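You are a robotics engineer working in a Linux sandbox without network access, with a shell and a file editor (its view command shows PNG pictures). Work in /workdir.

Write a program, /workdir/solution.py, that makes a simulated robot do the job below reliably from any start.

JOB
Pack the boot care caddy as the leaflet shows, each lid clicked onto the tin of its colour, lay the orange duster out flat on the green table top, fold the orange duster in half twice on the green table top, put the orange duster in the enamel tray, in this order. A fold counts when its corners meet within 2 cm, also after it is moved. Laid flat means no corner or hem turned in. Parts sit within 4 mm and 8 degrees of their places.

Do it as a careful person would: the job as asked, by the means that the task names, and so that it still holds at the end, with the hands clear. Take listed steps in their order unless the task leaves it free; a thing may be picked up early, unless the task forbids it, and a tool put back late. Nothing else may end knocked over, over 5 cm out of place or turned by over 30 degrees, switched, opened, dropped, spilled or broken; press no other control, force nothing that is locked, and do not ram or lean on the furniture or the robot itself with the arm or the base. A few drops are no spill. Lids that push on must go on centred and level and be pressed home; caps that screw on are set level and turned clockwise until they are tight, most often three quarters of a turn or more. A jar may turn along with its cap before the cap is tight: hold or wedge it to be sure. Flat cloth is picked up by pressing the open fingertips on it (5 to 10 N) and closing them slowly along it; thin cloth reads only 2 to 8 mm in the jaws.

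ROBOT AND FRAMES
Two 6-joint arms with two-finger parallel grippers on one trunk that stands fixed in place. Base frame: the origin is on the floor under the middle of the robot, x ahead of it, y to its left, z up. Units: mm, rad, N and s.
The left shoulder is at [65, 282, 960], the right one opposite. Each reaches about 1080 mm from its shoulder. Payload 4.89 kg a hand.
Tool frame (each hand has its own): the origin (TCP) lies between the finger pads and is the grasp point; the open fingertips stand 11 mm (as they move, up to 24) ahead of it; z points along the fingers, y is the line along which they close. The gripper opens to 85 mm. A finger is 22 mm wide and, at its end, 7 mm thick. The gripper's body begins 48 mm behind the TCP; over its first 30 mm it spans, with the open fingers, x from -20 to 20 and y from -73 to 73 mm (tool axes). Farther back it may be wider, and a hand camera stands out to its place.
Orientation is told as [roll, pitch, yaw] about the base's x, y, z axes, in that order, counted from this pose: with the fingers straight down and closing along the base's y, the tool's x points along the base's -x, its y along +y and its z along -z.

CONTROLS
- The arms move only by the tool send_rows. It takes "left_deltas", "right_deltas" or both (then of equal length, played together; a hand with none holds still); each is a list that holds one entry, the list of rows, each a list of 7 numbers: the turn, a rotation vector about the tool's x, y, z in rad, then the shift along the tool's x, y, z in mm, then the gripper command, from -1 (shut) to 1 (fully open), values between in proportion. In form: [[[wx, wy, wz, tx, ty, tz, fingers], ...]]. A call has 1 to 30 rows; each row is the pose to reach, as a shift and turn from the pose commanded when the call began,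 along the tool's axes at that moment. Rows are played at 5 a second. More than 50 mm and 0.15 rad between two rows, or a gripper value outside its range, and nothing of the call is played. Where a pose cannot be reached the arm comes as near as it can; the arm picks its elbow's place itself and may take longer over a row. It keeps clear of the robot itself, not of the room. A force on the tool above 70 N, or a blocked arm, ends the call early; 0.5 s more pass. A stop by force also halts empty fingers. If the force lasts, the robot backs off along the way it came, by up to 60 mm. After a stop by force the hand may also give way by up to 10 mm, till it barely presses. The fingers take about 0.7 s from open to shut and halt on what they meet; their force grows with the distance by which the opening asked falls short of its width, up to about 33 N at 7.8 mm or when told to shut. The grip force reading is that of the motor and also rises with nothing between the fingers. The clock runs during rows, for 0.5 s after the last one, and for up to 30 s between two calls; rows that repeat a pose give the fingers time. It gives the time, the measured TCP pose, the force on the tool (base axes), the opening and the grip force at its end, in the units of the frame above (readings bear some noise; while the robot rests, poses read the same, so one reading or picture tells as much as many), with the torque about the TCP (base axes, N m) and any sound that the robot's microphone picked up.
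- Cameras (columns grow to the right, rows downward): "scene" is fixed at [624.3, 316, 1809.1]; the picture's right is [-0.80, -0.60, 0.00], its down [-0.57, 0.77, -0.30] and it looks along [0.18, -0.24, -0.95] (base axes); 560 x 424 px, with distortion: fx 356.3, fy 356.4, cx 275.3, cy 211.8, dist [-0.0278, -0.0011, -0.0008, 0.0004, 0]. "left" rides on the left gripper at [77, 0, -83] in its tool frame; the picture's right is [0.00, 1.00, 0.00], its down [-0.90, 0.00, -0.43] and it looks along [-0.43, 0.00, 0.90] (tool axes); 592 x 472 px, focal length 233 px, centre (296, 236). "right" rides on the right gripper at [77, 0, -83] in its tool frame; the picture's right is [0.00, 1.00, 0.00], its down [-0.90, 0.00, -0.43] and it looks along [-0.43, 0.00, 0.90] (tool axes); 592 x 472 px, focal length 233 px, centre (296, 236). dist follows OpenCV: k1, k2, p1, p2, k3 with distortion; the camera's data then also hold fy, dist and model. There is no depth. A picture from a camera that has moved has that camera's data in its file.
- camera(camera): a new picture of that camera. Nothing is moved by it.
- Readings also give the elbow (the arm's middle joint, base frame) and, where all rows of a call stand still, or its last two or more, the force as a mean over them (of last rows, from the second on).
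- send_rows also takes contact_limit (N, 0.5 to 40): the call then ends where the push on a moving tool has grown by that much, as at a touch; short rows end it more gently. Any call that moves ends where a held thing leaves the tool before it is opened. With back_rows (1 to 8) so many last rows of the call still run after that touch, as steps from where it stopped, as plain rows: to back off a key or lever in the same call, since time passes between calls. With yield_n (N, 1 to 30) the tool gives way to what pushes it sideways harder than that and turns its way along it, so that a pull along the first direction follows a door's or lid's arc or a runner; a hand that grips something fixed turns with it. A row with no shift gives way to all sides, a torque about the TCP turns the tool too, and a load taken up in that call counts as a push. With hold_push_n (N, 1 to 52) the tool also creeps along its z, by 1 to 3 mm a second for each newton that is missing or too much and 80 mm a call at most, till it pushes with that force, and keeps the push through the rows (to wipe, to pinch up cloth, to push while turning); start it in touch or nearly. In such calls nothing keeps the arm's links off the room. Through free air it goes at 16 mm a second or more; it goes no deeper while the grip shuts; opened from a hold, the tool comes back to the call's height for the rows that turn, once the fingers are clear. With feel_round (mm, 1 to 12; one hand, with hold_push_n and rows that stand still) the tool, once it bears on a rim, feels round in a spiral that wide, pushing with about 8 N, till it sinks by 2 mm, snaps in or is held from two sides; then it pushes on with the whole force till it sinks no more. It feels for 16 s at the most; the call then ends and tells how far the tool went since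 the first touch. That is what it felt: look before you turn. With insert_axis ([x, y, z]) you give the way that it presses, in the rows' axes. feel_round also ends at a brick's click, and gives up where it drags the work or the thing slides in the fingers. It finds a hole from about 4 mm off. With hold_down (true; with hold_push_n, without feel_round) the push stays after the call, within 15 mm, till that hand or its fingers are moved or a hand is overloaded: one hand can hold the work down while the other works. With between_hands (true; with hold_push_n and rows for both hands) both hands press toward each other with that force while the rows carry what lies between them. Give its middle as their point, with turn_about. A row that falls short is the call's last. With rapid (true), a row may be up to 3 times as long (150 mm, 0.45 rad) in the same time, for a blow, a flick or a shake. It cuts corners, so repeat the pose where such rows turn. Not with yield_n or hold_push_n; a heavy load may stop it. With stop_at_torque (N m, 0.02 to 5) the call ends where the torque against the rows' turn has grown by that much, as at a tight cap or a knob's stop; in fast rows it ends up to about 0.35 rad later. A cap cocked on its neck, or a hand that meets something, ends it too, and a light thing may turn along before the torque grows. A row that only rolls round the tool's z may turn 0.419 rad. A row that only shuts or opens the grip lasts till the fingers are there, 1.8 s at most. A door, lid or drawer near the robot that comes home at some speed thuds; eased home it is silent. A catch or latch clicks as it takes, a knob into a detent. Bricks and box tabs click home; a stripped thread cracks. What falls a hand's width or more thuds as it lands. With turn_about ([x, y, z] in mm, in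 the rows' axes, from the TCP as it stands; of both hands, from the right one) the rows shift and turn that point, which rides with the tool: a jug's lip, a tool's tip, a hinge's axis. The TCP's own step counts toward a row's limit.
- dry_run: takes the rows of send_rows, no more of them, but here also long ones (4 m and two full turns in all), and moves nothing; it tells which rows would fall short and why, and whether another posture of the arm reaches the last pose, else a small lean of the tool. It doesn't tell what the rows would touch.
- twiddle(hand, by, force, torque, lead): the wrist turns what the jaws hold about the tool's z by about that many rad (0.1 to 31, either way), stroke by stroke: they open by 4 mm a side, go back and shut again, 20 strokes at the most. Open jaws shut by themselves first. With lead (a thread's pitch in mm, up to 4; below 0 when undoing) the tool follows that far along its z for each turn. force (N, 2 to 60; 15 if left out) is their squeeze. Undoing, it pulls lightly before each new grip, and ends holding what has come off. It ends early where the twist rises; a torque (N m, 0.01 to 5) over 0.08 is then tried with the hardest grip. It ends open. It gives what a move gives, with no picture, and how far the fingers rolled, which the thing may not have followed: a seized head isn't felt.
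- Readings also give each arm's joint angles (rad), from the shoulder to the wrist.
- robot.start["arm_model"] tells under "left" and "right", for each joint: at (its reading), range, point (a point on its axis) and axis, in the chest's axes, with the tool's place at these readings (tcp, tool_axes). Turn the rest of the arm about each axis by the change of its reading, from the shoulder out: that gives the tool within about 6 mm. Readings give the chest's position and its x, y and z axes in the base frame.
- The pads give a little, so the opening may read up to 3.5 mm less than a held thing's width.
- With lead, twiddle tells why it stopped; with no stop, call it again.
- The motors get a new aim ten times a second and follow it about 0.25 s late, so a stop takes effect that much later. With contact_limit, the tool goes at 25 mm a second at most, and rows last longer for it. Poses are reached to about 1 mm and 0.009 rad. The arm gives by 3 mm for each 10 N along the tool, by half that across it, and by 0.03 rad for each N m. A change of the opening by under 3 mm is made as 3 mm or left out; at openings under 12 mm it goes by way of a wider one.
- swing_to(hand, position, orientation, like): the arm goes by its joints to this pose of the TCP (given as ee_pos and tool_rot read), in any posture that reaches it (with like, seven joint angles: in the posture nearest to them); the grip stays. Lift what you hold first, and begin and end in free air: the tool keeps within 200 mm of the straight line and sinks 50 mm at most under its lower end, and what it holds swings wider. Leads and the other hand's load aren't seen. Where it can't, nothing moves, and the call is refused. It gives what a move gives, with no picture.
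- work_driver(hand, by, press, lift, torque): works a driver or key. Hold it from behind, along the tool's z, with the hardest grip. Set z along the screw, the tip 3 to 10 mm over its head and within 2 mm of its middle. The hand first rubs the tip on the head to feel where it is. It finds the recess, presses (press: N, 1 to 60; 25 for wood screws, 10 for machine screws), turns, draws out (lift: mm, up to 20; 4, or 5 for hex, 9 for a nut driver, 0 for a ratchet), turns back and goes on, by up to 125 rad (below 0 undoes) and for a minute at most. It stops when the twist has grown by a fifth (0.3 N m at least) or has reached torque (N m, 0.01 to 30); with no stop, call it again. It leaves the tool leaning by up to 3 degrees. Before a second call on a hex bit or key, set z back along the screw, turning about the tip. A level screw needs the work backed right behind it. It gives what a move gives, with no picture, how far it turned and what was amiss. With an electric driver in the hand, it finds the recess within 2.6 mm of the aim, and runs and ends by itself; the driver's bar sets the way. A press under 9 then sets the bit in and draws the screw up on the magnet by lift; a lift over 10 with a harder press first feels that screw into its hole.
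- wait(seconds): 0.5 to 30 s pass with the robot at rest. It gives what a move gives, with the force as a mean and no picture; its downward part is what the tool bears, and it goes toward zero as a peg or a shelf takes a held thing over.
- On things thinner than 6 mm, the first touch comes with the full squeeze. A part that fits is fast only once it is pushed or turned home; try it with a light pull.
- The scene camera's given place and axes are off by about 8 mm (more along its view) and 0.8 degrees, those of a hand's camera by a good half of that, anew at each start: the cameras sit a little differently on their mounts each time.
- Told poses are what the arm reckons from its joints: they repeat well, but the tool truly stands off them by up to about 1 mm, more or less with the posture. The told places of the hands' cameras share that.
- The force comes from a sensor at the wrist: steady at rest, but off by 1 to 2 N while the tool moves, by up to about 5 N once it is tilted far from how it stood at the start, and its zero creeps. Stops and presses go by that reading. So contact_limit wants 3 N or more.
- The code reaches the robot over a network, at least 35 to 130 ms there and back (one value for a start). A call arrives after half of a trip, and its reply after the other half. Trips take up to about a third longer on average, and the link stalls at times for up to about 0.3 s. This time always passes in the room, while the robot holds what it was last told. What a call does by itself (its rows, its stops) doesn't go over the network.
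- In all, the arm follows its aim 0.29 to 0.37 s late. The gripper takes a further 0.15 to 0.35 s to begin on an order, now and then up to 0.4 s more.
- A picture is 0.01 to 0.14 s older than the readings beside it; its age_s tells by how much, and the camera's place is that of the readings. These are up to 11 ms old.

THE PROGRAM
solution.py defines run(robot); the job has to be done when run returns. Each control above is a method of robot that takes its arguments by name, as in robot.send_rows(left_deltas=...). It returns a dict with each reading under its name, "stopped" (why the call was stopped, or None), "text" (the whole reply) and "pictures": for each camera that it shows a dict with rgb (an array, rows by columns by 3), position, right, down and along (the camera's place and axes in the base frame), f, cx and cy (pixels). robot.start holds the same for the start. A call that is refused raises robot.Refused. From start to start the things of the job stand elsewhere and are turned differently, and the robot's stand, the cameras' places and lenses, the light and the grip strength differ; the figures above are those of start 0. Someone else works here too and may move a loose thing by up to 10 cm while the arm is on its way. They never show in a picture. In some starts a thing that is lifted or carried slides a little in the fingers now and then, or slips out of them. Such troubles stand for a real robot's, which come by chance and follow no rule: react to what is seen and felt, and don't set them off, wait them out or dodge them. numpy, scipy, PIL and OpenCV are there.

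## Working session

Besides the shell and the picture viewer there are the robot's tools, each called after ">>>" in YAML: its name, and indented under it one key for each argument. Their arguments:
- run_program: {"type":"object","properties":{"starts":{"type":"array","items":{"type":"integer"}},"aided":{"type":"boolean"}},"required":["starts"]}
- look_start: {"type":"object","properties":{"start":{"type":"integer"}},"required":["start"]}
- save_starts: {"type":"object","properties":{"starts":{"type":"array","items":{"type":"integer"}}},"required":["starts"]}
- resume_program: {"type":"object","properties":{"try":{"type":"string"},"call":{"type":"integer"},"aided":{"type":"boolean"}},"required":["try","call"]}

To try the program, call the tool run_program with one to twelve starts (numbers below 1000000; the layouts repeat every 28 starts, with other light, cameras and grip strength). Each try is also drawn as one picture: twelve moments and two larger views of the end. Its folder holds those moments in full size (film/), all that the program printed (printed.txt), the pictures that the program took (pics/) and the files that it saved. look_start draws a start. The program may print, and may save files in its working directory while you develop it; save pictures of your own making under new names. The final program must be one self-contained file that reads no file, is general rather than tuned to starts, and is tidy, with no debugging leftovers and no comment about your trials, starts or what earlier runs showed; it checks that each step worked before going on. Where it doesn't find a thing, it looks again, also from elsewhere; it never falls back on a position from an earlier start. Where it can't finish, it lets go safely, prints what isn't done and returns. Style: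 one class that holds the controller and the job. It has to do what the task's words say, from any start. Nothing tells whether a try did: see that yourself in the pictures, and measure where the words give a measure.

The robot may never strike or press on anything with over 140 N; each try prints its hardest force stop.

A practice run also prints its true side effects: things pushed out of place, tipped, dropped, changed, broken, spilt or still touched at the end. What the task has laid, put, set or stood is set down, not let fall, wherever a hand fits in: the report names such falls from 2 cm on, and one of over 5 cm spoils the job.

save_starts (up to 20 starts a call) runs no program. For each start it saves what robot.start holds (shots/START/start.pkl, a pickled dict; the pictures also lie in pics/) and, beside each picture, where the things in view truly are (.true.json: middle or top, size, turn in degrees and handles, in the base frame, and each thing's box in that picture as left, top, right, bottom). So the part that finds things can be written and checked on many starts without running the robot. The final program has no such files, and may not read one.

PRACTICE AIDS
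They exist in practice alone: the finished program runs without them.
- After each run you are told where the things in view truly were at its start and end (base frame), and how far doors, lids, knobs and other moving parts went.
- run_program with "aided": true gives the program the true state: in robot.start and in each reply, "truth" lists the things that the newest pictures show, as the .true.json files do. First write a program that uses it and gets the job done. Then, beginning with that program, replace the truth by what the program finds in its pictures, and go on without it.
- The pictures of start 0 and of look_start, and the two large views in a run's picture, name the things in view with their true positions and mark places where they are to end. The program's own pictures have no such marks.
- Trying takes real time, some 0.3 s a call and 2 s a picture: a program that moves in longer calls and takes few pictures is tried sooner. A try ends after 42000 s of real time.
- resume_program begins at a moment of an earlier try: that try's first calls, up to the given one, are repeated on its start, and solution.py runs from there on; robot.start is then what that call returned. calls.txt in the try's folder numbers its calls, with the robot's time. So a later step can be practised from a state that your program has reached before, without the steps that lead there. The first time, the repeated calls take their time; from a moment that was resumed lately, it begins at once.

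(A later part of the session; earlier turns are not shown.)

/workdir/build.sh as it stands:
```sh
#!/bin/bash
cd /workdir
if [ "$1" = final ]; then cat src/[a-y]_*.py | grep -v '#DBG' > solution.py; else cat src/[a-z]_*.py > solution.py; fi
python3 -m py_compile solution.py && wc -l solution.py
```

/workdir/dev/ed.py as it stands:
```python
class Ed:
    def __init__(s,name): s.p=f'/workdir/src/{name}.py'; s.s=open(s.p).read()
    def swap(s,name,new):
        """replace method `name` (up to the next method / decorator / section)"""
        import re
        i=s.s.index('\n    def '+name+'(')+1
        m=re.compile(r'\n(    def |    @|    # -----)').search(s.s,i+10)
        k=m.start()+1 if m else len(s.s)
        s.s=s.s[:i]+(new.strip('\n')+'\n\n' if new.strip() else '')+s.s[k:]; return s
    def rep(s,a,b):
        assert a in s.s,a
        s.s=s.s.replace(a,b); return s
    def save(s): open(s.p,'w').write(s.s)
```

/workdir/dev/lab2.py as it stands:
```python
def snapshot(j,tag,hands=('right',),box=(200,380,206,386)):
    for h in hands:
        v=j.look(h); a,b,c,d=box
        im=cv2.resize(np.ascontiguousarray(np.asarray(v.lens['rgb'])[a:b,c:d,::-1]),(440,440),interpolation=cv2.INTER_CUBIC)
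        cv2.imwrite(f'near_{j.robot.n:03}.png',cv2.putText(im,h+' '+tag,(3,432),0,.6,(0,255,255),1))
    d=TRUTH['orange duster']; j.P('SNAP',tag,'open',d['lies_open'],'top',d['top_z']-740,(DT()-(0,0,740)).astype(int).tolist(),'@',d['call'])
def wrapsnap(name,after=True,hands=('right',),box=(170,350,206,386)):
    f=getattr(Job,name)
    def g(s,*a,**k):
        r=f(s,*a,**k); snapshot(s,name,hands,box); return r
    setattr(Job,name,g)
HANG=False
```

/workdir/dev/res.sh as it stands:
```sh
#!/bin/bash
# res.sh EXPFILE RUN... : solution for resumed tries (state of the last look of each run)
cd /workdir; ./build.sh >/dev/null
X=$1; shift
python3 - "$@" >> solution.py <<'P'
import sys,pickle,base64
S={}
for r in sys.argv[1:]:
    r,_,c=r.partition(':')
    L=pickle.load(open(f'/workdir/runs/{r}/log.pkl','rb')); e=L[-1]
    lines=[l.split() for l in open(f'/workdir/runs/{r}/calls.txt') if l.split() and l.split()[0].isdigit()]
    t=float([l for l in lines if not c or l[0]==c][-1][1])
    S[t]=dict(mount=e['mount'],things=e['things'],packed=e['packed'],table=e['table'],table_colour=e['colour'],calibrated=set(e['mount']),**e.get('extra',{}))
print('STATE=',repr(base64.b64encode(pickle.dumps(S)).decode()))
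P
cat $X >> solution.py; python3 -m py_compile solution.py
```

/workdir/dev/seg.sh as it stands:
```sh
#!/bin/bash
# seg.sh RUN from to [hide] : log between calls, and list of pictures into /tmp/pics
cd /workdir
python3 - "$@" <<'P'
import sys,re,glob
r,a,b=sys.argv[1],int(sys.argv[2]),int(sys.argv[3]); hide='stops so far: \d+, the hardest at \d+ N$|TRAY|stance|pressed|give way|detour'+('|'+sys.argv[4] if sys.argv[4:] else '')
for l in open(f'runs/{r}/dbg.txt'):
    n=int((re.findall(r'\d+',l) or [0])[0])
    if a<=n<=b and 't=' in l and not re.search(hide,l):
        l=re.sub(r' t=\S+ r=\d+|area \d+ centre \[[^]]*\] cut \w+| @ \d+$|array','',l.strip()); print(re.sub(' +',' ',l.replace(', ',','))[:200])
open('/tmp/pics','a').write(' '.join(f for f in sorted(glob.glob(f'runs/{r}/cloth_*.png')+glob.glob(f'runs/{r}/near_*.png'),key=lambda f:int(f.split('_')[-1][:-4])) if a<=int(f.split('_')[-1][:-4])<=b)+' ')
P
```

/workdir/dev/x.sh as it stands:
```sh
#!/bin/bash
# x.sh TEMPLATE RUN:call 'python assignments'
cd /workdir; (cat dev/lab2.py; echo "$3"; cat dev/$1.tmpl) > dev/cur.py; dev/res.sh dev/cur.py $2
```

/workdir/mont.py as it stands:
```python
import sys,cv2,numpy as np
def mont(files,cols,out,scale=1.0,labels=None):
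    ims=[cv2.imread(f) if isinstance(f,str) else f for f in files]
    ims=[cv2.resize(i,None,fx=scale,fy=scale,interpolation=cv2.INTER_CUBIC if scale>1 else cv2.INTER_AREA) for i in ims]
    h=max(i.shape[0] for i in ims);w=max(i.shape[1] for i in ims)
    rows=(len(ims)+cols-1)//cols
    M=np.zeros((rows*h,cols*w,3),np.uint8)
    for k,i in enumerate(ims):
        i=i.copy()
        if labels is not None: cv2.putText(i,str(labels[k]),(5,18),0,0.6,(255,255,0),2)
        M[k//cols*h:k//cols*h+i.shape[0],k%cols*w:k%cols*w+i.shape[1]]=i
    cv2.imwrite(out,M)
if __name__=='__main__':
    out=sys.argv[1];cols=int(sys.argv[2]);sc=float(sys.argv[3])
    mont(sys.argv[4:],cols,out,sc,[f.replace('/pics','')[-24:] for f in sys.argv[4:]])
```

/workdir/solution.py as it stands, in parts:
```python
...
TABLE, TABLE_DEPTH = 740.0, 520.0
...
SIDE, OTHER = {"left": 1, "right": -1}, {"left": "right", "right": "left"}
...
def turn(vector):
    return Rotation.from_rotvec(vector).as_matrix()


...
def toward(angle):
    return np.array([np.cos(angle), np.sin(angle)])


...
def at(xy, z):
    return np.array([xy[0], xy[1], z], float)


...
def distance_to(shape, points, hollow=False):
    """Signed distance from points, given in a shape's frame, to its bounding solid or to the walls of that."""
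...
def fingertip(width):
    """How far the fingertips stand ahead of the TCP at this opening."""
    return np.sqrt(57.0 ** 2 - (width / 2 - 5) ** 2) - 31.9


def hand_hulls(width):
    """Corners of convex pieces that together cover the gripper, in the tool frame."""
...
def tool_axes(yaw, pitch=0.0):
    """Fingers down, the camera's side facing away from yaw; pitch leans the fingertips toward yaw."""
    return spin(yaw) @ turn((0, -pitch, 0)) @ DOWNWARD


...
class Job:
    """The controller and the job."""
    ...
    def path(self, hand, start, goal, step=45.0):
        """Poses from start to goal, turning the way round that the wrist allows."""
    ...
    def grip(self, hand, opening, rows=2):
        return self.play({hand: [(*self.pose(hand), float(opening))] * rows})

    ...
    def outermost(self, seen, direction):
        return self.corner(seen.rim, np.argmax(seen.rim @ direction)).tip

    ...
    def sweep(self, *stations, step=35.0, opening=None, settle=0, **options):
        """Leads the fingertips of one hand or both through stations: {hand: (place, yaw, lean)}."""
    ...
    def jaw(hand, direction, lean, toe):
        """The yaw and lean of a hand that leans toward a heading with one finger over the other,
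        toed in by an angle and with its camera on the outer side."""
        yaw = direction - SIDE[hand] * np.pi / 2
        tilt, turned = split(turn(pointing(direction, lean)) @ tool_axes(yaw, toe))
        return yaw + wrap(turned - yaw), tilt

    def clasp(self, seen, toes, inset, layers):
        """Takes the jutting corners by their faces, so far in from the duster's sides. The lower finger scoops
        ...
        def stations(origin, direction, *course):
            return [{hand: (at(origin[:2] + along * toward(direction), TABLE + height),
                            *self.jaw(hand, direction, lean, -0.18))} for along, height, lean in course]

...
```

View /workdir/v/a.png

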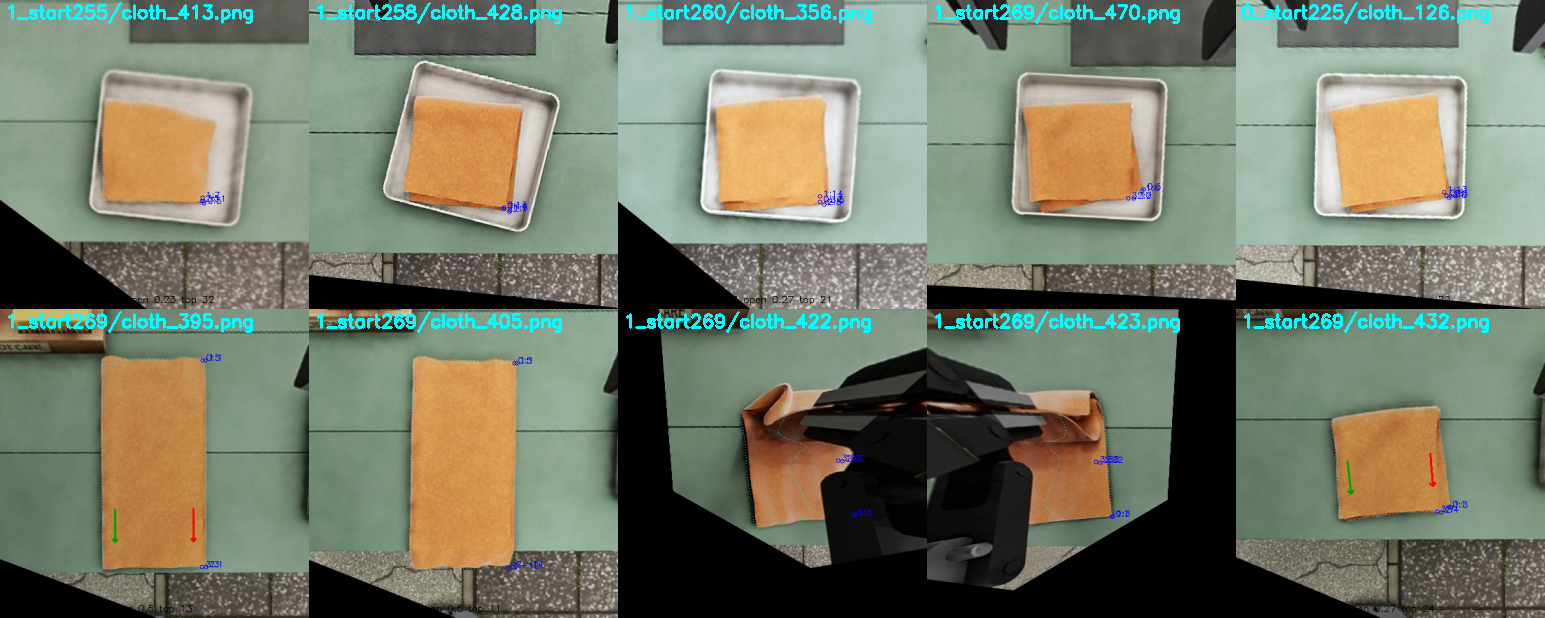

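```bash
cd /workdir; python3 - <<'P'
import sys; sys.path.insert(0,'dev')
from ed import Ed
e=Ed('f_cloth')
e.rep('''                shifts.append(self.outermost(below, side * aside - ahead) - self.outermost(seen, side * aside + ahead) + length * ahead)
''','''                taken = ((places[hand] @ aside + side * INSET) * aside
                         + (self.outermost(seen, side * aside + ahead) @ ahead - length) * ahead)
                shifts.append(self.outermost(below, side * aside - ahead) - taken)
''')
e.rep("np.mean(shifts, 0) @ (np.outer(ahead, ahead) + 0.5 * np.outer(aside, aside))","np.mean(shifts, 0) - (5 if layers == 1 else -1) * ahead")
e.rep("self.clasp(seen, toes, 16, layers)","self.clasp(seen, toes, layers)").rep("{hand: 0.5}, 16, 4)","{hand: 0.5}, 4)")
e.rep("def clasp(self, seen, toes, inset, layers):","def clasp(self, seen, toes, layers):").rep(".max() - inset) * aside",".max() - INSET) * aside")
e.rep("by their faces, so far in from the duster's sides. The lower finger scoops\n        the hem up, the upper","by their faces. The lower finger scoops the hem up,\n        the upper")
e.rep('''        def stations(origin, direction, *course):
            return [{hand: (at(origin[:2] + along * toward(direction), TABLE + height),
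                            *self.jaw(hand, direction, lean, -0.18))} for along, height, lean in course]
''','''        def stations(origin, direction, *course):
            return [{hand: (at(origin + along * toward(direction), TABLE + height),
                            *self.jaw(hand, direction, lean, -0.18))} for along, height, lean in course]

        def over_tray(direction, *course):
            """The duster hangs a little askew from the hand, so the hand's course is as much askew the other way."""
            return stations(tray[:2] + 11 * SIDE[hand] * toward(direction + np.pi / 2), direction + 0.11 * SIDE[hand], *course)
''')
e.rep("stations(tray, direction, (100, 225, 0), (-108, 58, 1.12))","over_tray(direction, (100, 225, 0), (-64, 45, 1.1), (-104, 50, 0.8))")
e.rep("*stations(tray, direction, (100, 225, 0)), step=23","*over_tray(direction, (100, 225, 0)), step=23")
e.rep('''        self.sweep(*stations(tray, direction, (112, 192, 0), (78, 180, 0.35), (23, 150, 0.8), (-32, 95, 1.1), (-67, 40, 1.12)),
                   step=15, settle=2)
''','''        self.sweep(*over_tray(direction, (112, 192, 0), (78, 180, 0.35), (23, 150, 0.8), (-32, 95, 1.1), (-64, 45, 1.1),
                              (-71, 25, 0.8), (-71, 17, 0.7)), step=15, settle=2)
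''')
e.rep('''        self.grip(hand, 16, 4)
        self.sweep(*stations(tray, direction, (-108, 58, 1.12)), step=9)
        self.sweep(*stations(tray, direction, (-110, 140, 0.6)), opening=60)
''','''        self.grip(hand, 14, 4)
        self.sweep(*over_tray(direction, (-87, 25, 0.75), (-103, 50, 0.75)), step=9)
        self.sweep(*over_tray(direction, (-106, 140, 0.4)), opening=60)
''')
e.save()
Ed('a_head').rep("# The length of the duster's side.\nSHEET = 300.0\n","# The length of the duster's side, and how far from the sides its corners are held.\nSHEET, INSET = 300.0, 16.0\n").save()
P
./build.sh; cat > dev/t40.py <<'P'
import sys; sys.path.insert(0,'/workdir')
from solution import *
hand='right'
for d0 in (np.pi/4,3*np.pi/4):
  for along,height,lean,op in [(-64,45,1.1,4),(-71,25,.8,4),(-71,17,.7,14),(-79,21,.725,14),(-87,25,.75,14),(-95,37,.75,14),(-103,50,.75,14),(-88,22,.8,14)]:
    d=d0+0.11*SIDE[hand]; tip=at(11*SIDE[hand]*toward(d0+np.pi/2)+along*toward(d),height)
    yaw,tilt=Job.jaw(hand,d,lean,-0.18); ax=turn(tilt)@tool_axes(yaw); p=tip-fingertip(0)*ax[:,2]
    pts=np.concatenate([(h[:,None,None]*s+h[None,:,None]*(1-s)).reshape(-1,3) for h in hand_hulls(op) for s in np.linspace(0,.5,6)])@ax.T+p
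    print(along,height,lean,round(distance_to('tray',pts,True).min(),1),'floor',round(pts[:,2].min()-4,1))
P
python3 dev/t40.py
```

```text
2232 solution.py
-64 45 1.1 10.6 floor 31.4
-71 25 0.8 2.1 floor 13.1
-71 17 0.7 -5.2 floor 2.3
-79 21 0.725 -1.8 floor 6.1
-87 25 0.75 0.8 floor 9.9
-95 37 0.75 3.8 floor 21.9
-103 50 0.75 14.0 floor 34.9
-88 22 0.8 -2.0 floor 6.5
-64 45 1.1 10.4 floor 31.4
-71 25 0.8 2.1 floor 13.1
-71 17 0.7 -4.4 floor 2.3
-79 21 0.725 -0.8 floor 6.1
-87 25 0.75 -0.6 floor 9.9
-95 37 0.75 3.1 floor 21.9
-103 50 0.75 13.9 floor 34.9
-88 22 0.8 -3.1 floor 6.5
```

```bash
cd /workdir; sed -i 's/in \[(-64,45,1.1,4).*\]:/in [(-67,36,.93,4),(-70,27,.75,4),(-70,18,.58,14),(-76,22,.59,14),(-83,27,.6,14),(-91,40,.6,14),(-100,54,.6,14)]:/' dev/t40.py; python3 dev/t40.py | head -7; python3 - <<'P'
import sys; sys.path.insert(0,'dev')
from ed import Ed
Ed('f_cloth').rep("(-71, 25, 0.8), (-71, 17, 0.7)","(-70, 27, 0.75), (-70, 18, 0.58)").rep("(-87, 25, 0.75), (-103, 50, 0.75)","(-83, 27, 0.6), (-100, 54, 0.6)").rep("(-64, 45, 1.1), (-104, 50, 0.8))","(-64, 45, 1.1))").save()
P
dev/x.sh x29 "071_start262:325" 'NR=2; BEFORE=2'
```

```text
-67 36 0.93 8.0 floor 23.5
-70 27 0.75 6.1 floor 15.3
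-70 18 0.58 0.9 floor 4.5
-76 22 0.59 4.5 floor 8.4
-83 27 0.6 5.2 floor 13.3
-91 40 0.6 8.8 floor 26.3
-100 54 0.6 19.5 floor 40.3
```

>>> resume_program:
  try: "071_start262"
  call: 325
  aided: true

```text
start 262: the program ran to its end; ended at 687 s after 37 calls; force stops 0; side effects: none; picture: runs/076_start262/film.png
truly, at the start (base frame, mm): boot care caddy middle [947.0, 277.0, 753.0], turned -75.0 degrees; black polish tin middle [709.0, 285.0, 757.0], turned -89.0 degrees; red polish tin middle [791.0, 96.0, 757.0], turned -129.0 degrees; green polish tin middle [743.0, 385.0, 757.0], turned -14.0 degrees; black shoe brush middle [791.0, 244.0, 757.0], turned -78.0 degrees; yellow shoe brush middle [821.0, 374.0, 757.0], turned -93.0 degrees; leather oil bottle middle [639.0, 77.0, 777.0], turned 9.0 degrees; black tin lid middle [686.0, 170.0, 746.0], turned 116.0 degrees; red tin lid middle [651.0, 403.0, 746.0], turned -107.0 degrees; green tin lid middle [610.0, 312.0, 746.0], turned -53.0 degrees; orange duster middle [931.0, -355.0, 761.0], its own corners [[1006.0, -292.0, 746.0], [1015.0, -375.0, 744.0], [841.0, -338.0, 758.0], [913.0, -240.0, 744.0]], 31% lying open; green table top top [850.0, -260.0, 740.0], turned -90.0 degrees; tray top [754.0, -398.0, 744.0], turned -92.0 degrees; enamel tray middle [754.0, -398.0, 752.0], turned -92.0 degrees
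truly, at the end (base frame, mm): boot care caddy middle [947.0, 277.0, 753.0], turned -75.0 degrees; black polish tin middle [944.0, 371.0, 769.0], turned -80.0 degrees; red polish tin middle [963.0, 306.0, 769.0], turned -121.0 degrees; green polish tin middle [980.0, 241.0, 769.0], turned -28.0 degrees; black shoe brush middle [897.0, 325.0, 769.0], turned -75.0 degrees; yellow shoe brush middle [930.0, 206.0, 769.0], turned 105.0 degrees; leather oil bottle middle [995.0, 184.0, 789.0], turned -5.0 degrees; black tin lid middle [944.0, 371.0, 783.0], turned 113.0 degrees; red tin lid middle [963.0, 306.0, 783.0], turned -146.0 degrees; green tin lid middle [980.0, 241.0, 783.0], turned -80.0 degrees; orange duster middle [754.0, -400.0, 748.0], its own corners [[680.0, -461.0, 751.0], [685.0, -456.0, 752.0], [679.0, -469.0, 745.0], [680.0, -467.0, 747.0]], 27% lying open; green table top top [850.0, -260.0, 740.0], turned -90.0 degrees; tray top [755.0, -399.0, 744.0], turned -92.0 degrees; enamel tray middle [755.0, -399.0, 752.0], turned -92.0 degrees; rusty toothed disc middle [880.0, -590.0, 746.0], turned -90.0 degrees; roller wing nut middle [790.0, -725.0, 883.0], turned -90.0 degrees
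```

```bash
cd /workdir; rm -f /tmp/pics; dev/seg.sh 076_start262 30 99 'glided|present' 2>/dev/null; python3 mont.py v/a.png 5 0.7 $(cat /tmp/pics) runs/071_start255/cloth_256.png runs/071_start258/cloth_248.png runs/071_start264/cloth_241.png runs/071_start265/cloth_327.png runs/071_start266/cloth_{211,274}.png runs/071_start269/cloth_{224,306}.png runs/071_start272/cloth_{263,368}.png runs/071_start278/cloth_{250,395}.png
```

```text
30 CLOTH None open 0.09 top 983.0 [[840,-342,982],[839,-341,978],[842,-348,981],[843,-348,983]]
32 CLOTH None open 0.26 top 779.0 [[692,-452,779],[694,-448,775],[696,-456,775],[696,-457,778]]
37 CLOTH open 0.27 top 760.0 [[680,-461,751],[685,-456,752],[679,-469,745],[680,-467,747]]
37 frame -3.6 155 159 area 25.6 fill 0.935 blunt [1.7 3. 3.5 1.6 1.4] [ 93. 86. 84. 128. 106.] -16
37 ROUND done 4 open 0.27 top 20.0 pairs [ 3. 7. 7. 10. 13. 16.]
37 DONE 4
```

View /workdir/v/a.png

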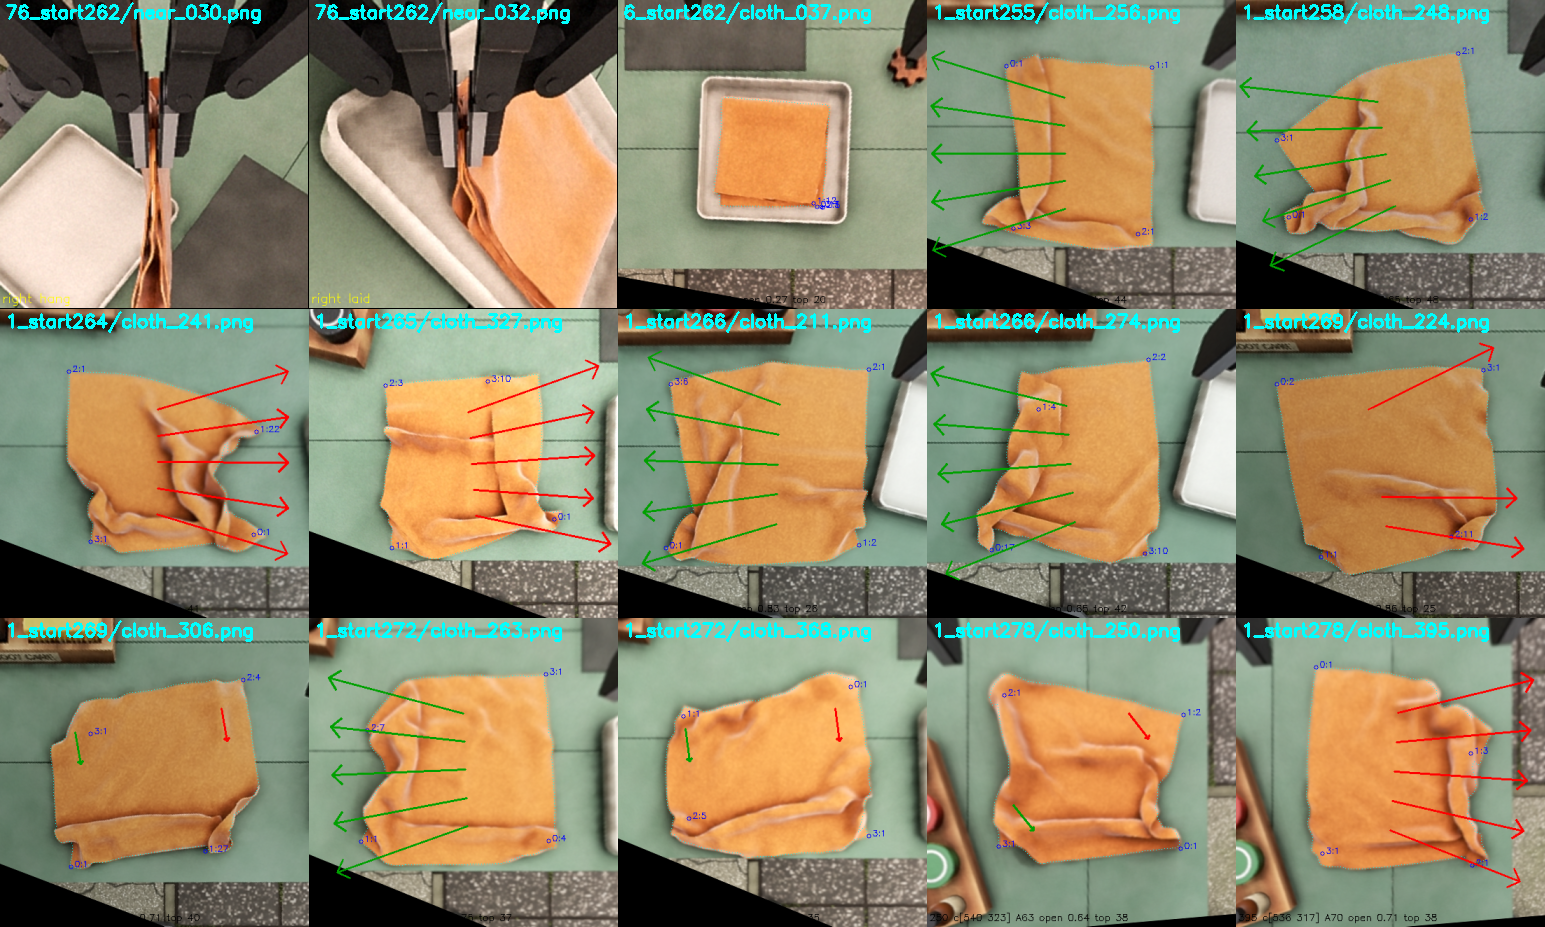

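```bash
cd /workdir; python3 - <<'P'
import sys; sys.path.insert(0,'dev')
from ed import Ed
Ed('f_cloth').rep("(5 if layers == 1 else -1) * ahead","4.5 * ahead").save()
P
F=""; for k in 272:409 272:430 272:451 272:472 266:363 266:384 266:394 266:436 265:393 265:418 264:274 258:285 269:338 265:476 272:492; do s=${k%:*}; c=${k#*:}; F="$F runs/071_start$s/cloth_$c.png"; echo $s $(grep -E "^$c .*(frame|ROUND)" runs/071_start$s/dbg.txt | sed 's/t=[0-9]* r=[0-9]*//' | tr '\n' ' '); done; python3 mont.py v/a.png 5 0.72 $F
```

```text
272 409 frame 1.8 301 299 area 96.7 fill 0.965 blunt [0.9 5.2 0.4 3.2] [102. 92. 107. 91.] 351 409 ROUND done 0 open 0.99 top 10.0 pairs [284. 290. 290. 294. 406. 413.]
272 430 frame -0.7 303 301 area 97.4 fill 0.962 blunt [3.5 0.8 5.1 0.2] [ 94. 108. 88. 103.] 356 430 ROUND done 0 open 0.99 top 12.0 pairs [286. 291. 291. 295. 409. 414.]
272 451 frame -0.7 302 301 area 97.4 fill 0.963 blunt [0.4 4.2 1.2 3.7] [101. 93. 112. 91.] 355 451 ROUND done 0 open 0.99 top 11.0 pairs [289. 289. 289. 294. 408. 413.]
272 472 frame -0.2 304 301 area 97.9 fill 0.962 blunt [3.7 2.6 5.4 0.4] [ 93. 115. 88. 98.] 354 472 ROUND done 0 open 0.98 top 10.0 pairs [290. 290. 292. 293. 409. 414.]
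266 363 frame 2.3 301 300 area 97.0 fill 0.967 blunt [1.6 2.4 1.9 0.4] [ 90. 108. 92. 92.] 346 363 ROUND done 0 open 1.0 top 11.0 pairs [285. 288. 290. 296. 403. 417.]
266 384 frame -0.7 301 299 area 96.6 fill 0.964 blunt [0.8 3. 0.6 0.9] [103. 91. 91. 92.] 344 384 ROUND done 0 open 1.0 top 11.0 pairs [283. 292. 294. 296. 403. 420.]
266 394 frame -0.7 300 301 area 96.7 fill 0.965 blunt [0.4 3.5 0.9 1.1] [105. 91. 90. 92.] 343 394 ROUND done 0 open 1.0 top 11.0 pairs [288. 289. 293. 295. 405. 419.]
266 436 frame 1.8 301 300 area 95.1 fill 0.949 blunt [1.5 1.2 0.2 2.5] [ 91. 94. 103. 90.] 335 436 ROUND done 0 open 0.98 top 11.0 pairs [276. 291. 294. 295. 399. 418.]
265 393 frame -3.1 300 300 area 95.8 fill 0.959 blunt [0.8 0.7 4.7 4.4] [ 93. 130. 93. 91.] 325 393 ROUND done 0 open 0.99 top 9.0 pairs [282. 290. 291. 293. 401. 416.]
265 418 frame -0.1 303 301 area 97.6 fill 0.962 blunt [0.7 6.2 7. 0.9] [110. 91. 93. 94.] 320 418 ROUND done 0 open 0.98 top 10.0 pairs [286. 289. 290. 296. 405. 416.]
264 274 frame -3.7 302 299 area 97.0 fill 0.967 blunt [2.9 1.4 2.4 1.1] [ 92. 95. 89. 109.] juts 382 274 ROUND done 0 open 0.99 top 8.0 pairs [289. 292. 293. 294. 410. 415.]
258 285 frame 8.5 299 298 area 96.5 fill 0.973 blunt [3. 2.5 3.9 1.5] [94. 90. 92. 94.] juts 414 285 ROUND done 0 open 0.99 top 6.0 pairs [290. 291. 292. 296. 408. 418.]
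269 338 frame 0.1 300 299 area 95.9 fill 0.962 blunt [3.1 2.7 0.3 1.5] [96. 89. 94. 96.] 375 338 ROUND done 0 open 1.0 top 8.0 pairs [287. 290. 292. 295. 411. 412.]
265 476 frame 1.9 153 315 area 50.2 fill 0.941 blunt [6.3 3.1 2.7 1.6] [92. 77. 86. 92.] 324 476 ROUND done 0 open 0.52 top 15.0 pairs [ 15. 15. 285. 290. 291. 296.]
272 492 frame -0.2 302 302 area 97.8 fill 0.965 blunt [3.4 3. 5.3 0.3] [ 94. 116. 89. 98.] 354 492 ROUND done 0 open 0.98 top 11.0 pairs [289. 290. 292. 294. 411. 413.]
```

View /workdir/v/a.png

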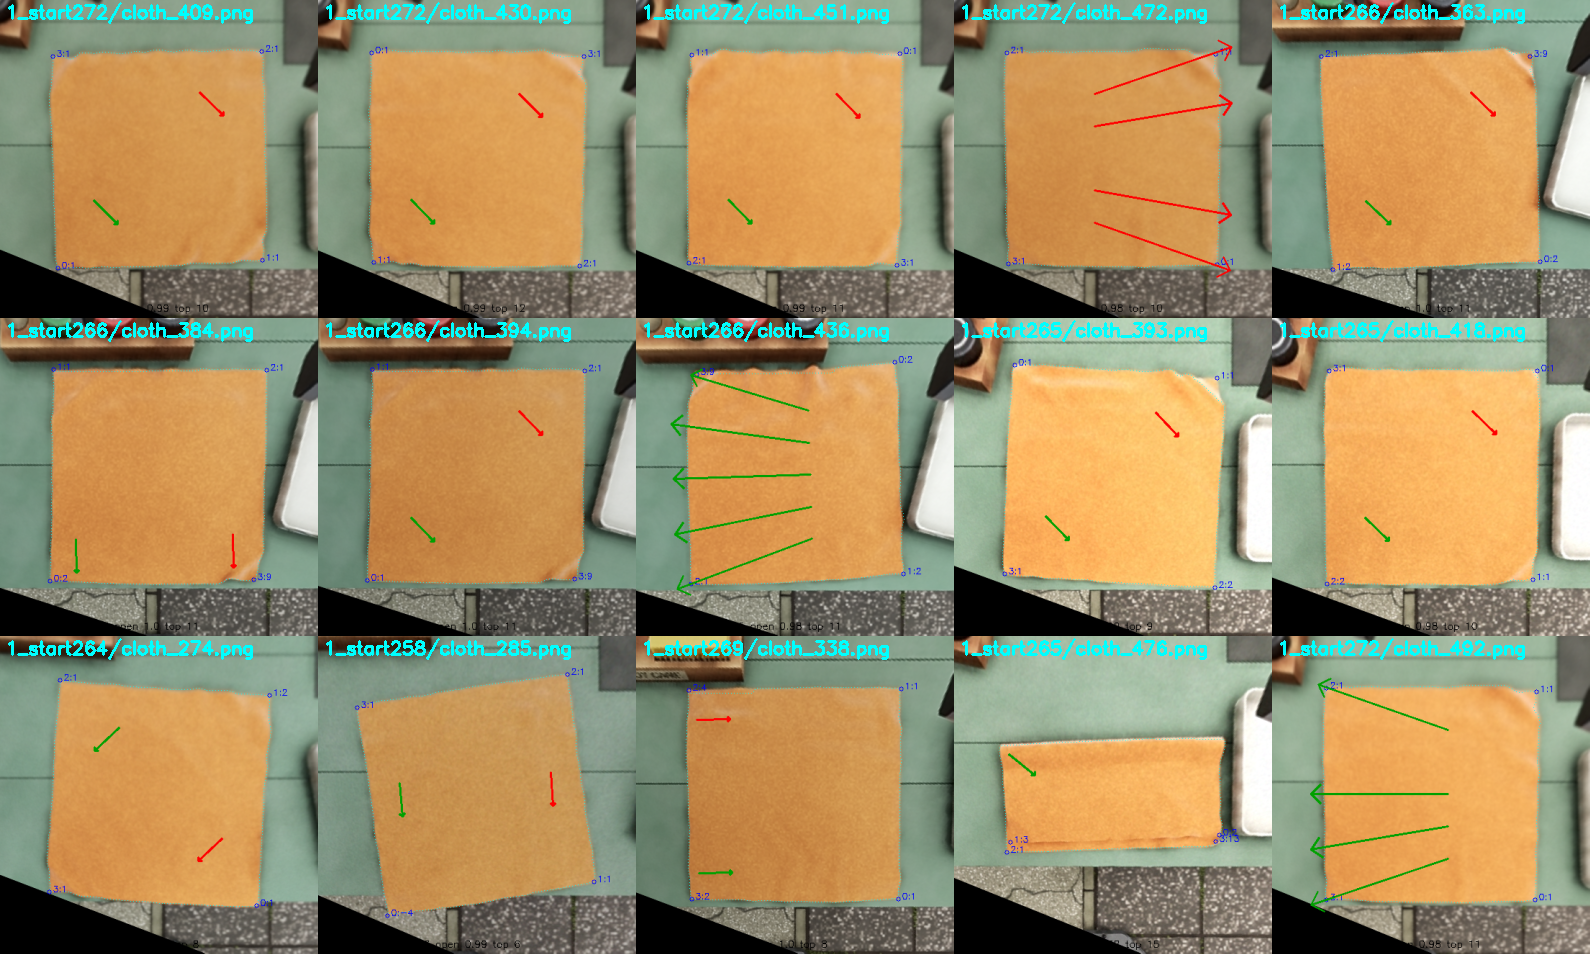

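```bash
cd /workdir; ls dev | tr '\n' ' '; grep -l "log.pkl" dev/*.py | tr '\n' ' '; cat dev/lib.py 2>/dev/null | head -60; ls runs/071_start272/pics | head -3
```

```text
clasp.inc colstat.py cur.py e1.py e2.py e3.py e4.py e5.py e6.py e_caddy_v1.txt ed.py f_cloth_v1.txt f_cloth_v2.txt f_cloth_v3.txt f_cloth_v4.txt fake.py foldsum.py front.inc kin0.py lab.py lab2.py nip.inc off.py res.sh seg.sh sh.sh show.sh side.inc stowsum.py stroke.inc sum.sh t1.py t10.py t11.py t12.py t13.py t14.py t15.py t16.py t17.py t18.py t19.py t2.py t20.py t21.py t22.py t23.py t24.py t25.py t26.py t27.py t28.py t3.py t4.py t40.py t5.py t6.py t7.py t8.py t9.py tidy.inc tmp.py tmp.tmpl ut.py x.sh x1.py x10.tmpl x11.tmpl x12.tmpl x13.tmpl x14.tmpl x15.tmpl x16.tmpl x17.tmpl x18.tmpl x19.tmpl x2.py x20.tmpl x21.tmpl x22.tmpl x23.tmpl x24.tmpl x25.tmpl x26.tmpl x27.body x27.tmpl x28.tmpl x29.tmpl x3.py x30.tmpl x31.tmpl x32.tmpl x4.py x5.py x6.py x7.py x8.py x9.tmpl xlib.py dev/fake.py dev/off.py dev/t19.py dev/t20.py 000_left.json
000_left.png
000_right.json
```

```bash
cd /workdir; cat src/c_vision.py
```

```text
    # ---------------------------------------------------------------- pictures

    def prepare(self, camera, picture):
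        """Turns a picture into a view, with its colours measured against the green of the table."""
        rgb = cv2.GaussianBlur(np.asarray(picture["rgb"], np.float32), (0, 0), 0.7) + 8
        sample = rgb[::3, ::3].reshape(-1, 3)
        red, blue = (np.log(sample[:, k] / sample[:, 1]) for k in (0, 2))
        green = (red + blue < -0.2) & (red < -0.06) & (blue < 0.03) & (sample[:, 1] > 50)
        if green.sum() > 300:
            self.table_colour[camera] = np.median(sample[green], 0)
        image = (rgb / self.table_colour.get(camera, (120, 150, 125))).astype(np.float32)
        log = np.log(image)
        view = SimpleNamespace(
            camera=camera, image=image, lens=picture,
            tone=np.dstack([log[..., 0] - log[..., 1], log[..., 2] - log[..., 1], log[..., 1]]),
            slopes=[cv2.Sobel(image, cv2.CV_32F, 1 - k, k, scale=1 / 8) for k in (0, 1)],
            hands={hand: (*self.pose(hand), self.width(hand)) for hand in SIDE})
        self.aim(view)
        return view

    def camera_pose(self, view, mount):
        axes = np.array([view.lens[key] for key in ("right", "down", "along")], float).T
        return np.array(view.lens["position"], float) + axes @ mount[:3], axes @ turn(mount[3:])

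    def aim(self, view):
        """Places a view's camera by what is known of its mount, and masks its own gripper."""
        view.eye, view.axes = self.camera_pose(view, self.mount.get(view.camera, np.zeros(6)))
        hidden = np.zeros(view.image.shape[:2], np.uint8)
        if view.camera in SIDE:
            position, axes, width = view.hands[view.camera]
            for hull in hand_hulls(width):
                pixels = self.project(view, position + hull @ axes.T)
                cv2.fillConvexPoly(hidden, cv2.convexHull(pixels.round().astype(np.int32)), 1)
            margin = 9 if view.camera in self.calibrated else 25
            hidden = cv2.dilate(hidden, cv2.getStructuringElement(cv2.MORPH_ELLIPSE, (margin, margin)))
        hidden[:2] = hidden[-2:] = hidden[:, :2] = hidden[:, -2:] = 1
        view.free = 1 - hidden.astype(np.float32)

    def project(self, view, points, camera=None):
        eye, axes = camera or (view.eye, view.axes)
        local = (points - eye) @ axes
        depth = np.maximum(local[..., 2], 5)
        x, y = np.clip(local[..., 0] / depth, -9, 9), np.clip(local[..., 1] / depth, -9, 9)
        lens = view.lens
        if "dist" in lens:
            k1, k2, p1, p2, k3 = lens["dist"]
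            r = np.minimum(x * x + y * y, 2)
            gain = 1 + r * (k1 + r * (k2 + r * k3))
            x, y = (x * gain + 2 * p1 * x * y + p2 * (r + 2 * x * x),
                    y * gain + 2 * p2 * x * y + p1 * (r + 2 * y * y))
        return np.stack([lens["cx"] + lens["f"] * x, lens["cy"] + lens.get("fy", lens["f"]) * y], -1) - 0.5

    @staticmethod
    def sample(image, pixels):
        grid = pixels.reshape(-1, pixels.shape[-2], 2).astype(np.float32)
        values = cv2.remap(image, grid, None, cv2.INTER_LINEAR)
        return values.reshape(pixels.shape[:-1] + image.shape[2:])

    @staticmethod
    def grid(centre, reach, step):
        """Level places around a centre, indexed by x and then y."""
        offsets = np.arange(-int(reach / step), int(reach / step) + 1) * step
        return np.stack(np.meshgrid(centre[0] + offsets, centre[1] + offsets, indexing="ij"), -1)

    def plan_view(self, view, places, z, image=None):
        """What a view shows at these places on the level z, and where it shows anything."""
        pixels = self.project(view, np.dstack([places, np.full(places.shape[:2], z)]))
        return self.sample(view.tone if image is None else image, pixels), self.sample(view.free, pixels) > 0.99

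    @staticmethod
    def likeness(tone, colour):
        """From 0 to 1, how well tones fit a named colour."""
        red, blue, light = tone[..., 0], tone[..., 1], tone[..., 2]
        tests = {
            "table": lambda: ramp(red, 0.11, 0.05) * ramp(red, -0.25, -0.15) * ramp(abs(blue), 0.16, 0.09),
            "green": lambda: ramp(red, 0.07, 0.0),
            "red": lambda: ramp(red, 0.22, 0.3) * ramp(blue, -0.06, 0.03),
            "black": lambda: (ramp(red, 0.04, 0.09) * ramp(blue, 0.03, 0.08) * ramp(red - blue, 0.2, 0.1)
                              * ramp(light, 0.15, 0.0)),
            "yellow": lambda: ramp(red, 0.08, 0.14) * ramp(red, 0.5, 0.4) * ramp(light, -0.15, 0.0)
                              * ramp(red - blue + 0.5 * light, 0.2, 0.28) * ramp(red - blue, 0.06, 0.12),
            "pale": lambda: ramp(red, 0.04, 0.09) * ramp(red, 0.42, 0.32) * ramp(light, 0.02, 0.12),
            "orange": lambda: ramp(red, 0.25, 0.38) * ramp(blue, 0.08, -0.02),
            "cloth": lambda: (ramp(red - blue + 0.3 * np.minimum(light, 0), 0.3, 0.44) * ramp(red, 0.1, 0.2)
                              * ramp(blue, 0.03, -0.07)),
            "brown": lambda: ramp(red, 0.3, 0.45) * ramp(light, 0.1, -0.1),
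            "white": lambda: ramp(red, 0.05, 0.1) * ramp(blue, -0.02, 0.05) * ramp(light, -0.05, 0.1)}
        return tests[colour]()

    # ---------------------------------------------------------------- fitting shapes to edges

    def in_sight(self, view, points, others):
        """Which points lie in the picture, with neither the gripper nor one of the others before them."""
        shown = self.sample(view.free, self.project(view, points)) > 0.99
        rays = points + unit(view.eye - points) * np.arange(4, 100, 4)[:, None, None]
        for name, (position, axes) in others.items():
            shown &= distance_to(shape_of(name), (rays - position) @ axes).min(0) > 1.5
        return shown

    def contrast(self, view, pixels, normals, signs):
        """Strength of the picture's edge across the normals."""
        slope = sum(self.sample(view.slopes[k], pixels) * normals[:, k, None] for k in (0, 1))
        return np.where(signs == 0, np.linalg.norm(slope, axis=-1), 1.7 * signs * slope[..., 2])

    def fit(self, view, name, pose, freedoms, others=None, slight=()):
        """Fits a thing's pose to a view. A freedom is a shift and turn, searched that far either way;
        the slight ones are only refined."""
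        position, axes = pose
        searched, freedoms = len(freedoms), np.array([*freedoms, *slight], float)
        for reach in (None, None, 3.0, 2.0, 2.0):
            local, tangents, signs = outline(name, (view.eye - position) @ axes)
            shown = self.in_sight(view, position + local @ axes.T, others or {})
            if shown.sum() < (35 if name == CADDY else 14):
                return None
            local, tangents, signs = local[shown], tangents[shown], signs[shown]
            arms = local @ axes.T
            pixels = self.project(view, position + arms)
            along = unit(self.project(view, position + arms + tangents @ axes.T) - pixels)
            normals = np.stack([-along[:, 1], along[:, 0]], 1)
            motions = np.array([freedom[:3] + np.cross(freedom[3:], arms) for freedom in freedoms])
            if reach is None:
                trials = np.array(list(itertools.product(np.linspace(-1, 1, 9), repeat=searched)))
                moved = self.project(view, position + arms + np.tensordot(trials, motions[:searched], 1))
                merit = np.sqrt(ramp(self.contrast(view, moved, normals, signs), 0.02, 0.3)).mean(1)
                change = trials[np.argmax(merit - 0.004 * (trials ** 2).sum(1))] @ freedoms[:searched]
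                freedoms = freedoms / 2.5
            else:
                steps = np.arange(-reach - 0.5, reach + 0.75, 0.5)
                profile = self.contrast(view, pixels + steps[:, None, None] * normals, normals, signs)
                peak = (profile[1:-1] >= profile[:-2]) & (profile[1:-1] > profile[2:])
                best = 1 + np.argmax(peak * profile[1:-1] * np.exp(-(steps[1:-1, None] / reach) ** 2), 0)
                before, top, after = (profile[best + k, np.arange(len(best))] for k in (-1, 0, 1))
                offsets = steps[best] + np.clip(0.25 * (after - before) / (2 * top - before - after + 1e-9), -1, 1)
                trust = ramp(top, 0.025, 0.12) * peak.any(0)
                rates = np.sum((self.project(view, position + arms + motions) - pixels) * normals, -1).T
                amounts = np.zeros(len(freedoms))
                for _ in range(6):
                    weights = trust / (1 + ((offsets - rates @ amounts) / 0.6) ** 2)
                    amounts = np.linalg.solve(rates.T * weights @ rates + 0.02 * np.eye(len(amounts)),
                                              rates.T * weights @ offsets)
                change = amounts @ freedoms
            position, axes = position + change[:3], turn(change[3:]) @ axes
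        errors = abs(offsets - rates @ amounts)
        agree = ramp(top, 0.025, 0.06) * peak.any(0) * ramp(errors, 1.6, 0.8)
        return SimpleNamespace(pose=(position, axes), support=agree.mean(), shown=shown.mean(), view=view,
                               local=local, normals=normals, pixels=pixels + offsets[:, None] * normals,
                               trust=trust, error=np.mean(np.minimum(errors, 2) * trust + 1 - trust))

    @staticmethod
    def level_freedoms(shape, reach):
        half_x, half_y, _ = SIZE[shape]
        freedoms = [(reach, 0, 0, 0, 0, 0), (0, reach, 0, 0, 0, 0)]
        return freedoms + [(0, 0, 0, 0, 0, reach / half_x)] * (half_x != half_y)

    def colour_match(self, view, name, pose, others):
        """How well the colours where a thing is thought to be are its own."""
        colour, shape = name.split()
        eye = (view.eye - pose[0]) @ pose[1]
        if shape == "caddy":
            patches = [("orange", stretch((-120, -12, 26), (120, -12, 26), 20)[0])]
        elif shape == "lid":
            patches = [(colour, np.concatenate([circle(radius, 12, 12)[0] for radius in (6, 12, 25)]))]
        elif shape == "tin":
            patches = [(colour.replace("green", "pale"), np.concatenate([circle(r, 34, 12)[0] for r in (7, 16)]))]
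        elif shape == "brush":
            patches = [(colour, np.concatenate([side[0] for side in rectangle(42, 7, 34, 7)]))]
        else:
            near = [spin(heading(eye) + angle)[:, 0] for angle in np.linspace(-0.8, 0.8, 7)]
            patches = [("black", circle(5, 75, 8)[0]), ("brown", 12.5 * np.array(near) + 54 * UP)]
        matches = []
        for colour, local in patches:
            points = pose[0] + local @ pose[1].T
            shown = self.in_sight(view, points, others)
            tones = self.sample(view.tone, self.project(view, points))
            matches.append(self.likeness(tones, colour)[shown].mean() if shown.any() else 0)
        return min(matches)

    # ---------------------------------------------------------------- finding things

    @staticmethod
    def peaks(score, floor, count, spacing):
        spots = np.argwhere((score == ndimage.maximum_filter(score, spacing)) & (score > floor))
        return sorted(map(tuple, spots), key=lambda spot: -score[spot])[:count]

    def guess_rings(self, view, shape, centre, reach):
        """Likely places of the white ring of a lid or the bright rim of a tin."""
        radius, step = {"lid": 19.0, "tin": 23.7}[shape], 1.5
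        places = self.grid(centre, reach, step)
        blue, shown = self.plan_view(view, places, TABLE + SIZE[shape][2], np.ascontiguousarray(view.image[..., 2]))
        blue[~shown] = np.nan
        ridges = []
        for out in circle(1, 0, 20)[0]:
            inner, ring, outer = (np.roll(blue, tuple(np.round(-out[:2] * (radius + k) / step).astype(int)), (0, 1))
                                  for k in (-4.5, 0, 4.5))
            ridges.append(np.nan_to_num(ramp(ring - np.maximum(inner, outer), 0, 0.15), nan=0.25))
        score = cv2.GaussianBlur(np.mean(ridges, 0), (0, 0), 0.6)
        return [(score[spot], at(places[spot], TABLE), 0.0) for spot in self.peaks(score, 0.4, 8, 21)]

    def guess_blocks(self, view, name, centre, reach):
        """Likely places and headings of a thing whose top is all of one colour."""
        colour, shape = name.split()
        half_x, half_y, height = SIZE[shape]
        step, border = (5, 25) if half_x > 50 else (3, 12)
        places = self.grid(centre, reach, step)
        tone, shown = self.plan_view(view, places, TABLE + height)
        inside = self.likeness(tone, {"wooden": "orange", "green": "pale"}.get(colour, colour))
        around = self.likeness(tone, "table") / 2 + (1 - inside) / 2
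        inside, around = (np.where(shown, layer, 0.35).astype(np.float32) for layer in (inside, around))
        offsets = self.grid((0, 0), np.hypot(half_x, half_y) + border, step)
        offsets = np.dstack([offsets, np.full(offsets.shape[:2], height / 2)])
        yaws, scores = np.arange(0, np.pi, np.pi / (1 if half_x == half_y else 24)), []
        for yaw in yaws:
            beyond = distance_to(shape, offsets @ spin(yaw))
            core, rim = beyond < 0, (beyond > 2) & (beyond < border)
            scores.append(cv2.filter2D(inside, -1, core / core.sum()) * cv2.filter2D(around, -1, rim / rim.sum()))
        score, best = np.max(scores, 0), np.argmax(scores, 0)
        return [(score[spot], at(places[spot], TABLE), yaws[best[spot]]) for spot in self.peaks(score, 0.28, 4, 11)]

    def guess_bottles(self, view, centre, reach):
        """Likely places of the bottle: a small black cap over a brown shoulder."""
        places = self.grid(centre, reach, 2)
        cap, shoulder, body = (self.plan_view(view, places, TABLE + z)[0] for z in (70, 52, 25))
        black, brown = self.likeness(cap, "black"), self.likeness(shoulder, "brown")
        score = ((cv2.blur(black, (7, 7)) - 0.7 * cv2.blur(black, (19, 19))) * np.sqrt(abs(cv2.blur(brown, (13, 13))))
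                 * (1 - cv2.blur(self.likeness(body, "table"), (9, 9))))
        return [(score[spot], at(places[spot], TABLE), 0.0) for spot in self.peaks(score, 0.04, 5, 11)]

    def detect(self, view, names, centre, reach):
        """Looks in a view for these things standing on the table; gives the fit of each one found."""
        found, rings = {}, {}
        for name in sorted(names, key=lambda name: ("caddy", "lid", "tin", "brush", "bottle").index(shape_of(name))):
            shape = shape_of(name)
            others = {other: pose for other, pose in self.things.items() if other not in names}
            others.update({other: fit.pose for other, fit in found.items()})
            if shape == "bottle":
                guesses = self.guess_bottles(view, centre, reach)
            elif shape in ("caddy", "brush") or name == "green tin":
                guesses = self.guess_blocks(view, name, centre, reach)
            else:
                guesses = rings[shape] = rings.get(shape) or self.guess_rings(view, shape, centre, reach)
            best = 0.55
            for (_, place, yaw), flip in itertools.product(guesses, (0, np.pi) if shape == "caddy" else (0,)):
                pose = (place, spin(yaw + flip))
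                if not self.on_table(place, -10):
                    continue
                if shape != "caddy" and (self.colour_match(view, name, pose, others) < 0.1 * (shape != "bottle") or any(
                        distance_to(shape_of(other), (place + 6 * UP - position) @ axes) < 5
                        for other, (position, axes) in others.items())):
                    continue
                freedoms = self.level_freedoms(shape, {"caddy": 16, "brush": 10, "bottle": 8}.get(shape, 4))
                fit = self.fit(view, name, pose, freedoms, others)
                if fit:
                    match = self.colour_match(view, name, fit.pose, others)
                    fit.merit = fit.support * min(1, match + 0.3) * min(1, fit.shown + 0.5)
                    if match > 0.35 and fit.merit > best:
                        best, found[name] = fit.merit, fit
        return found
```

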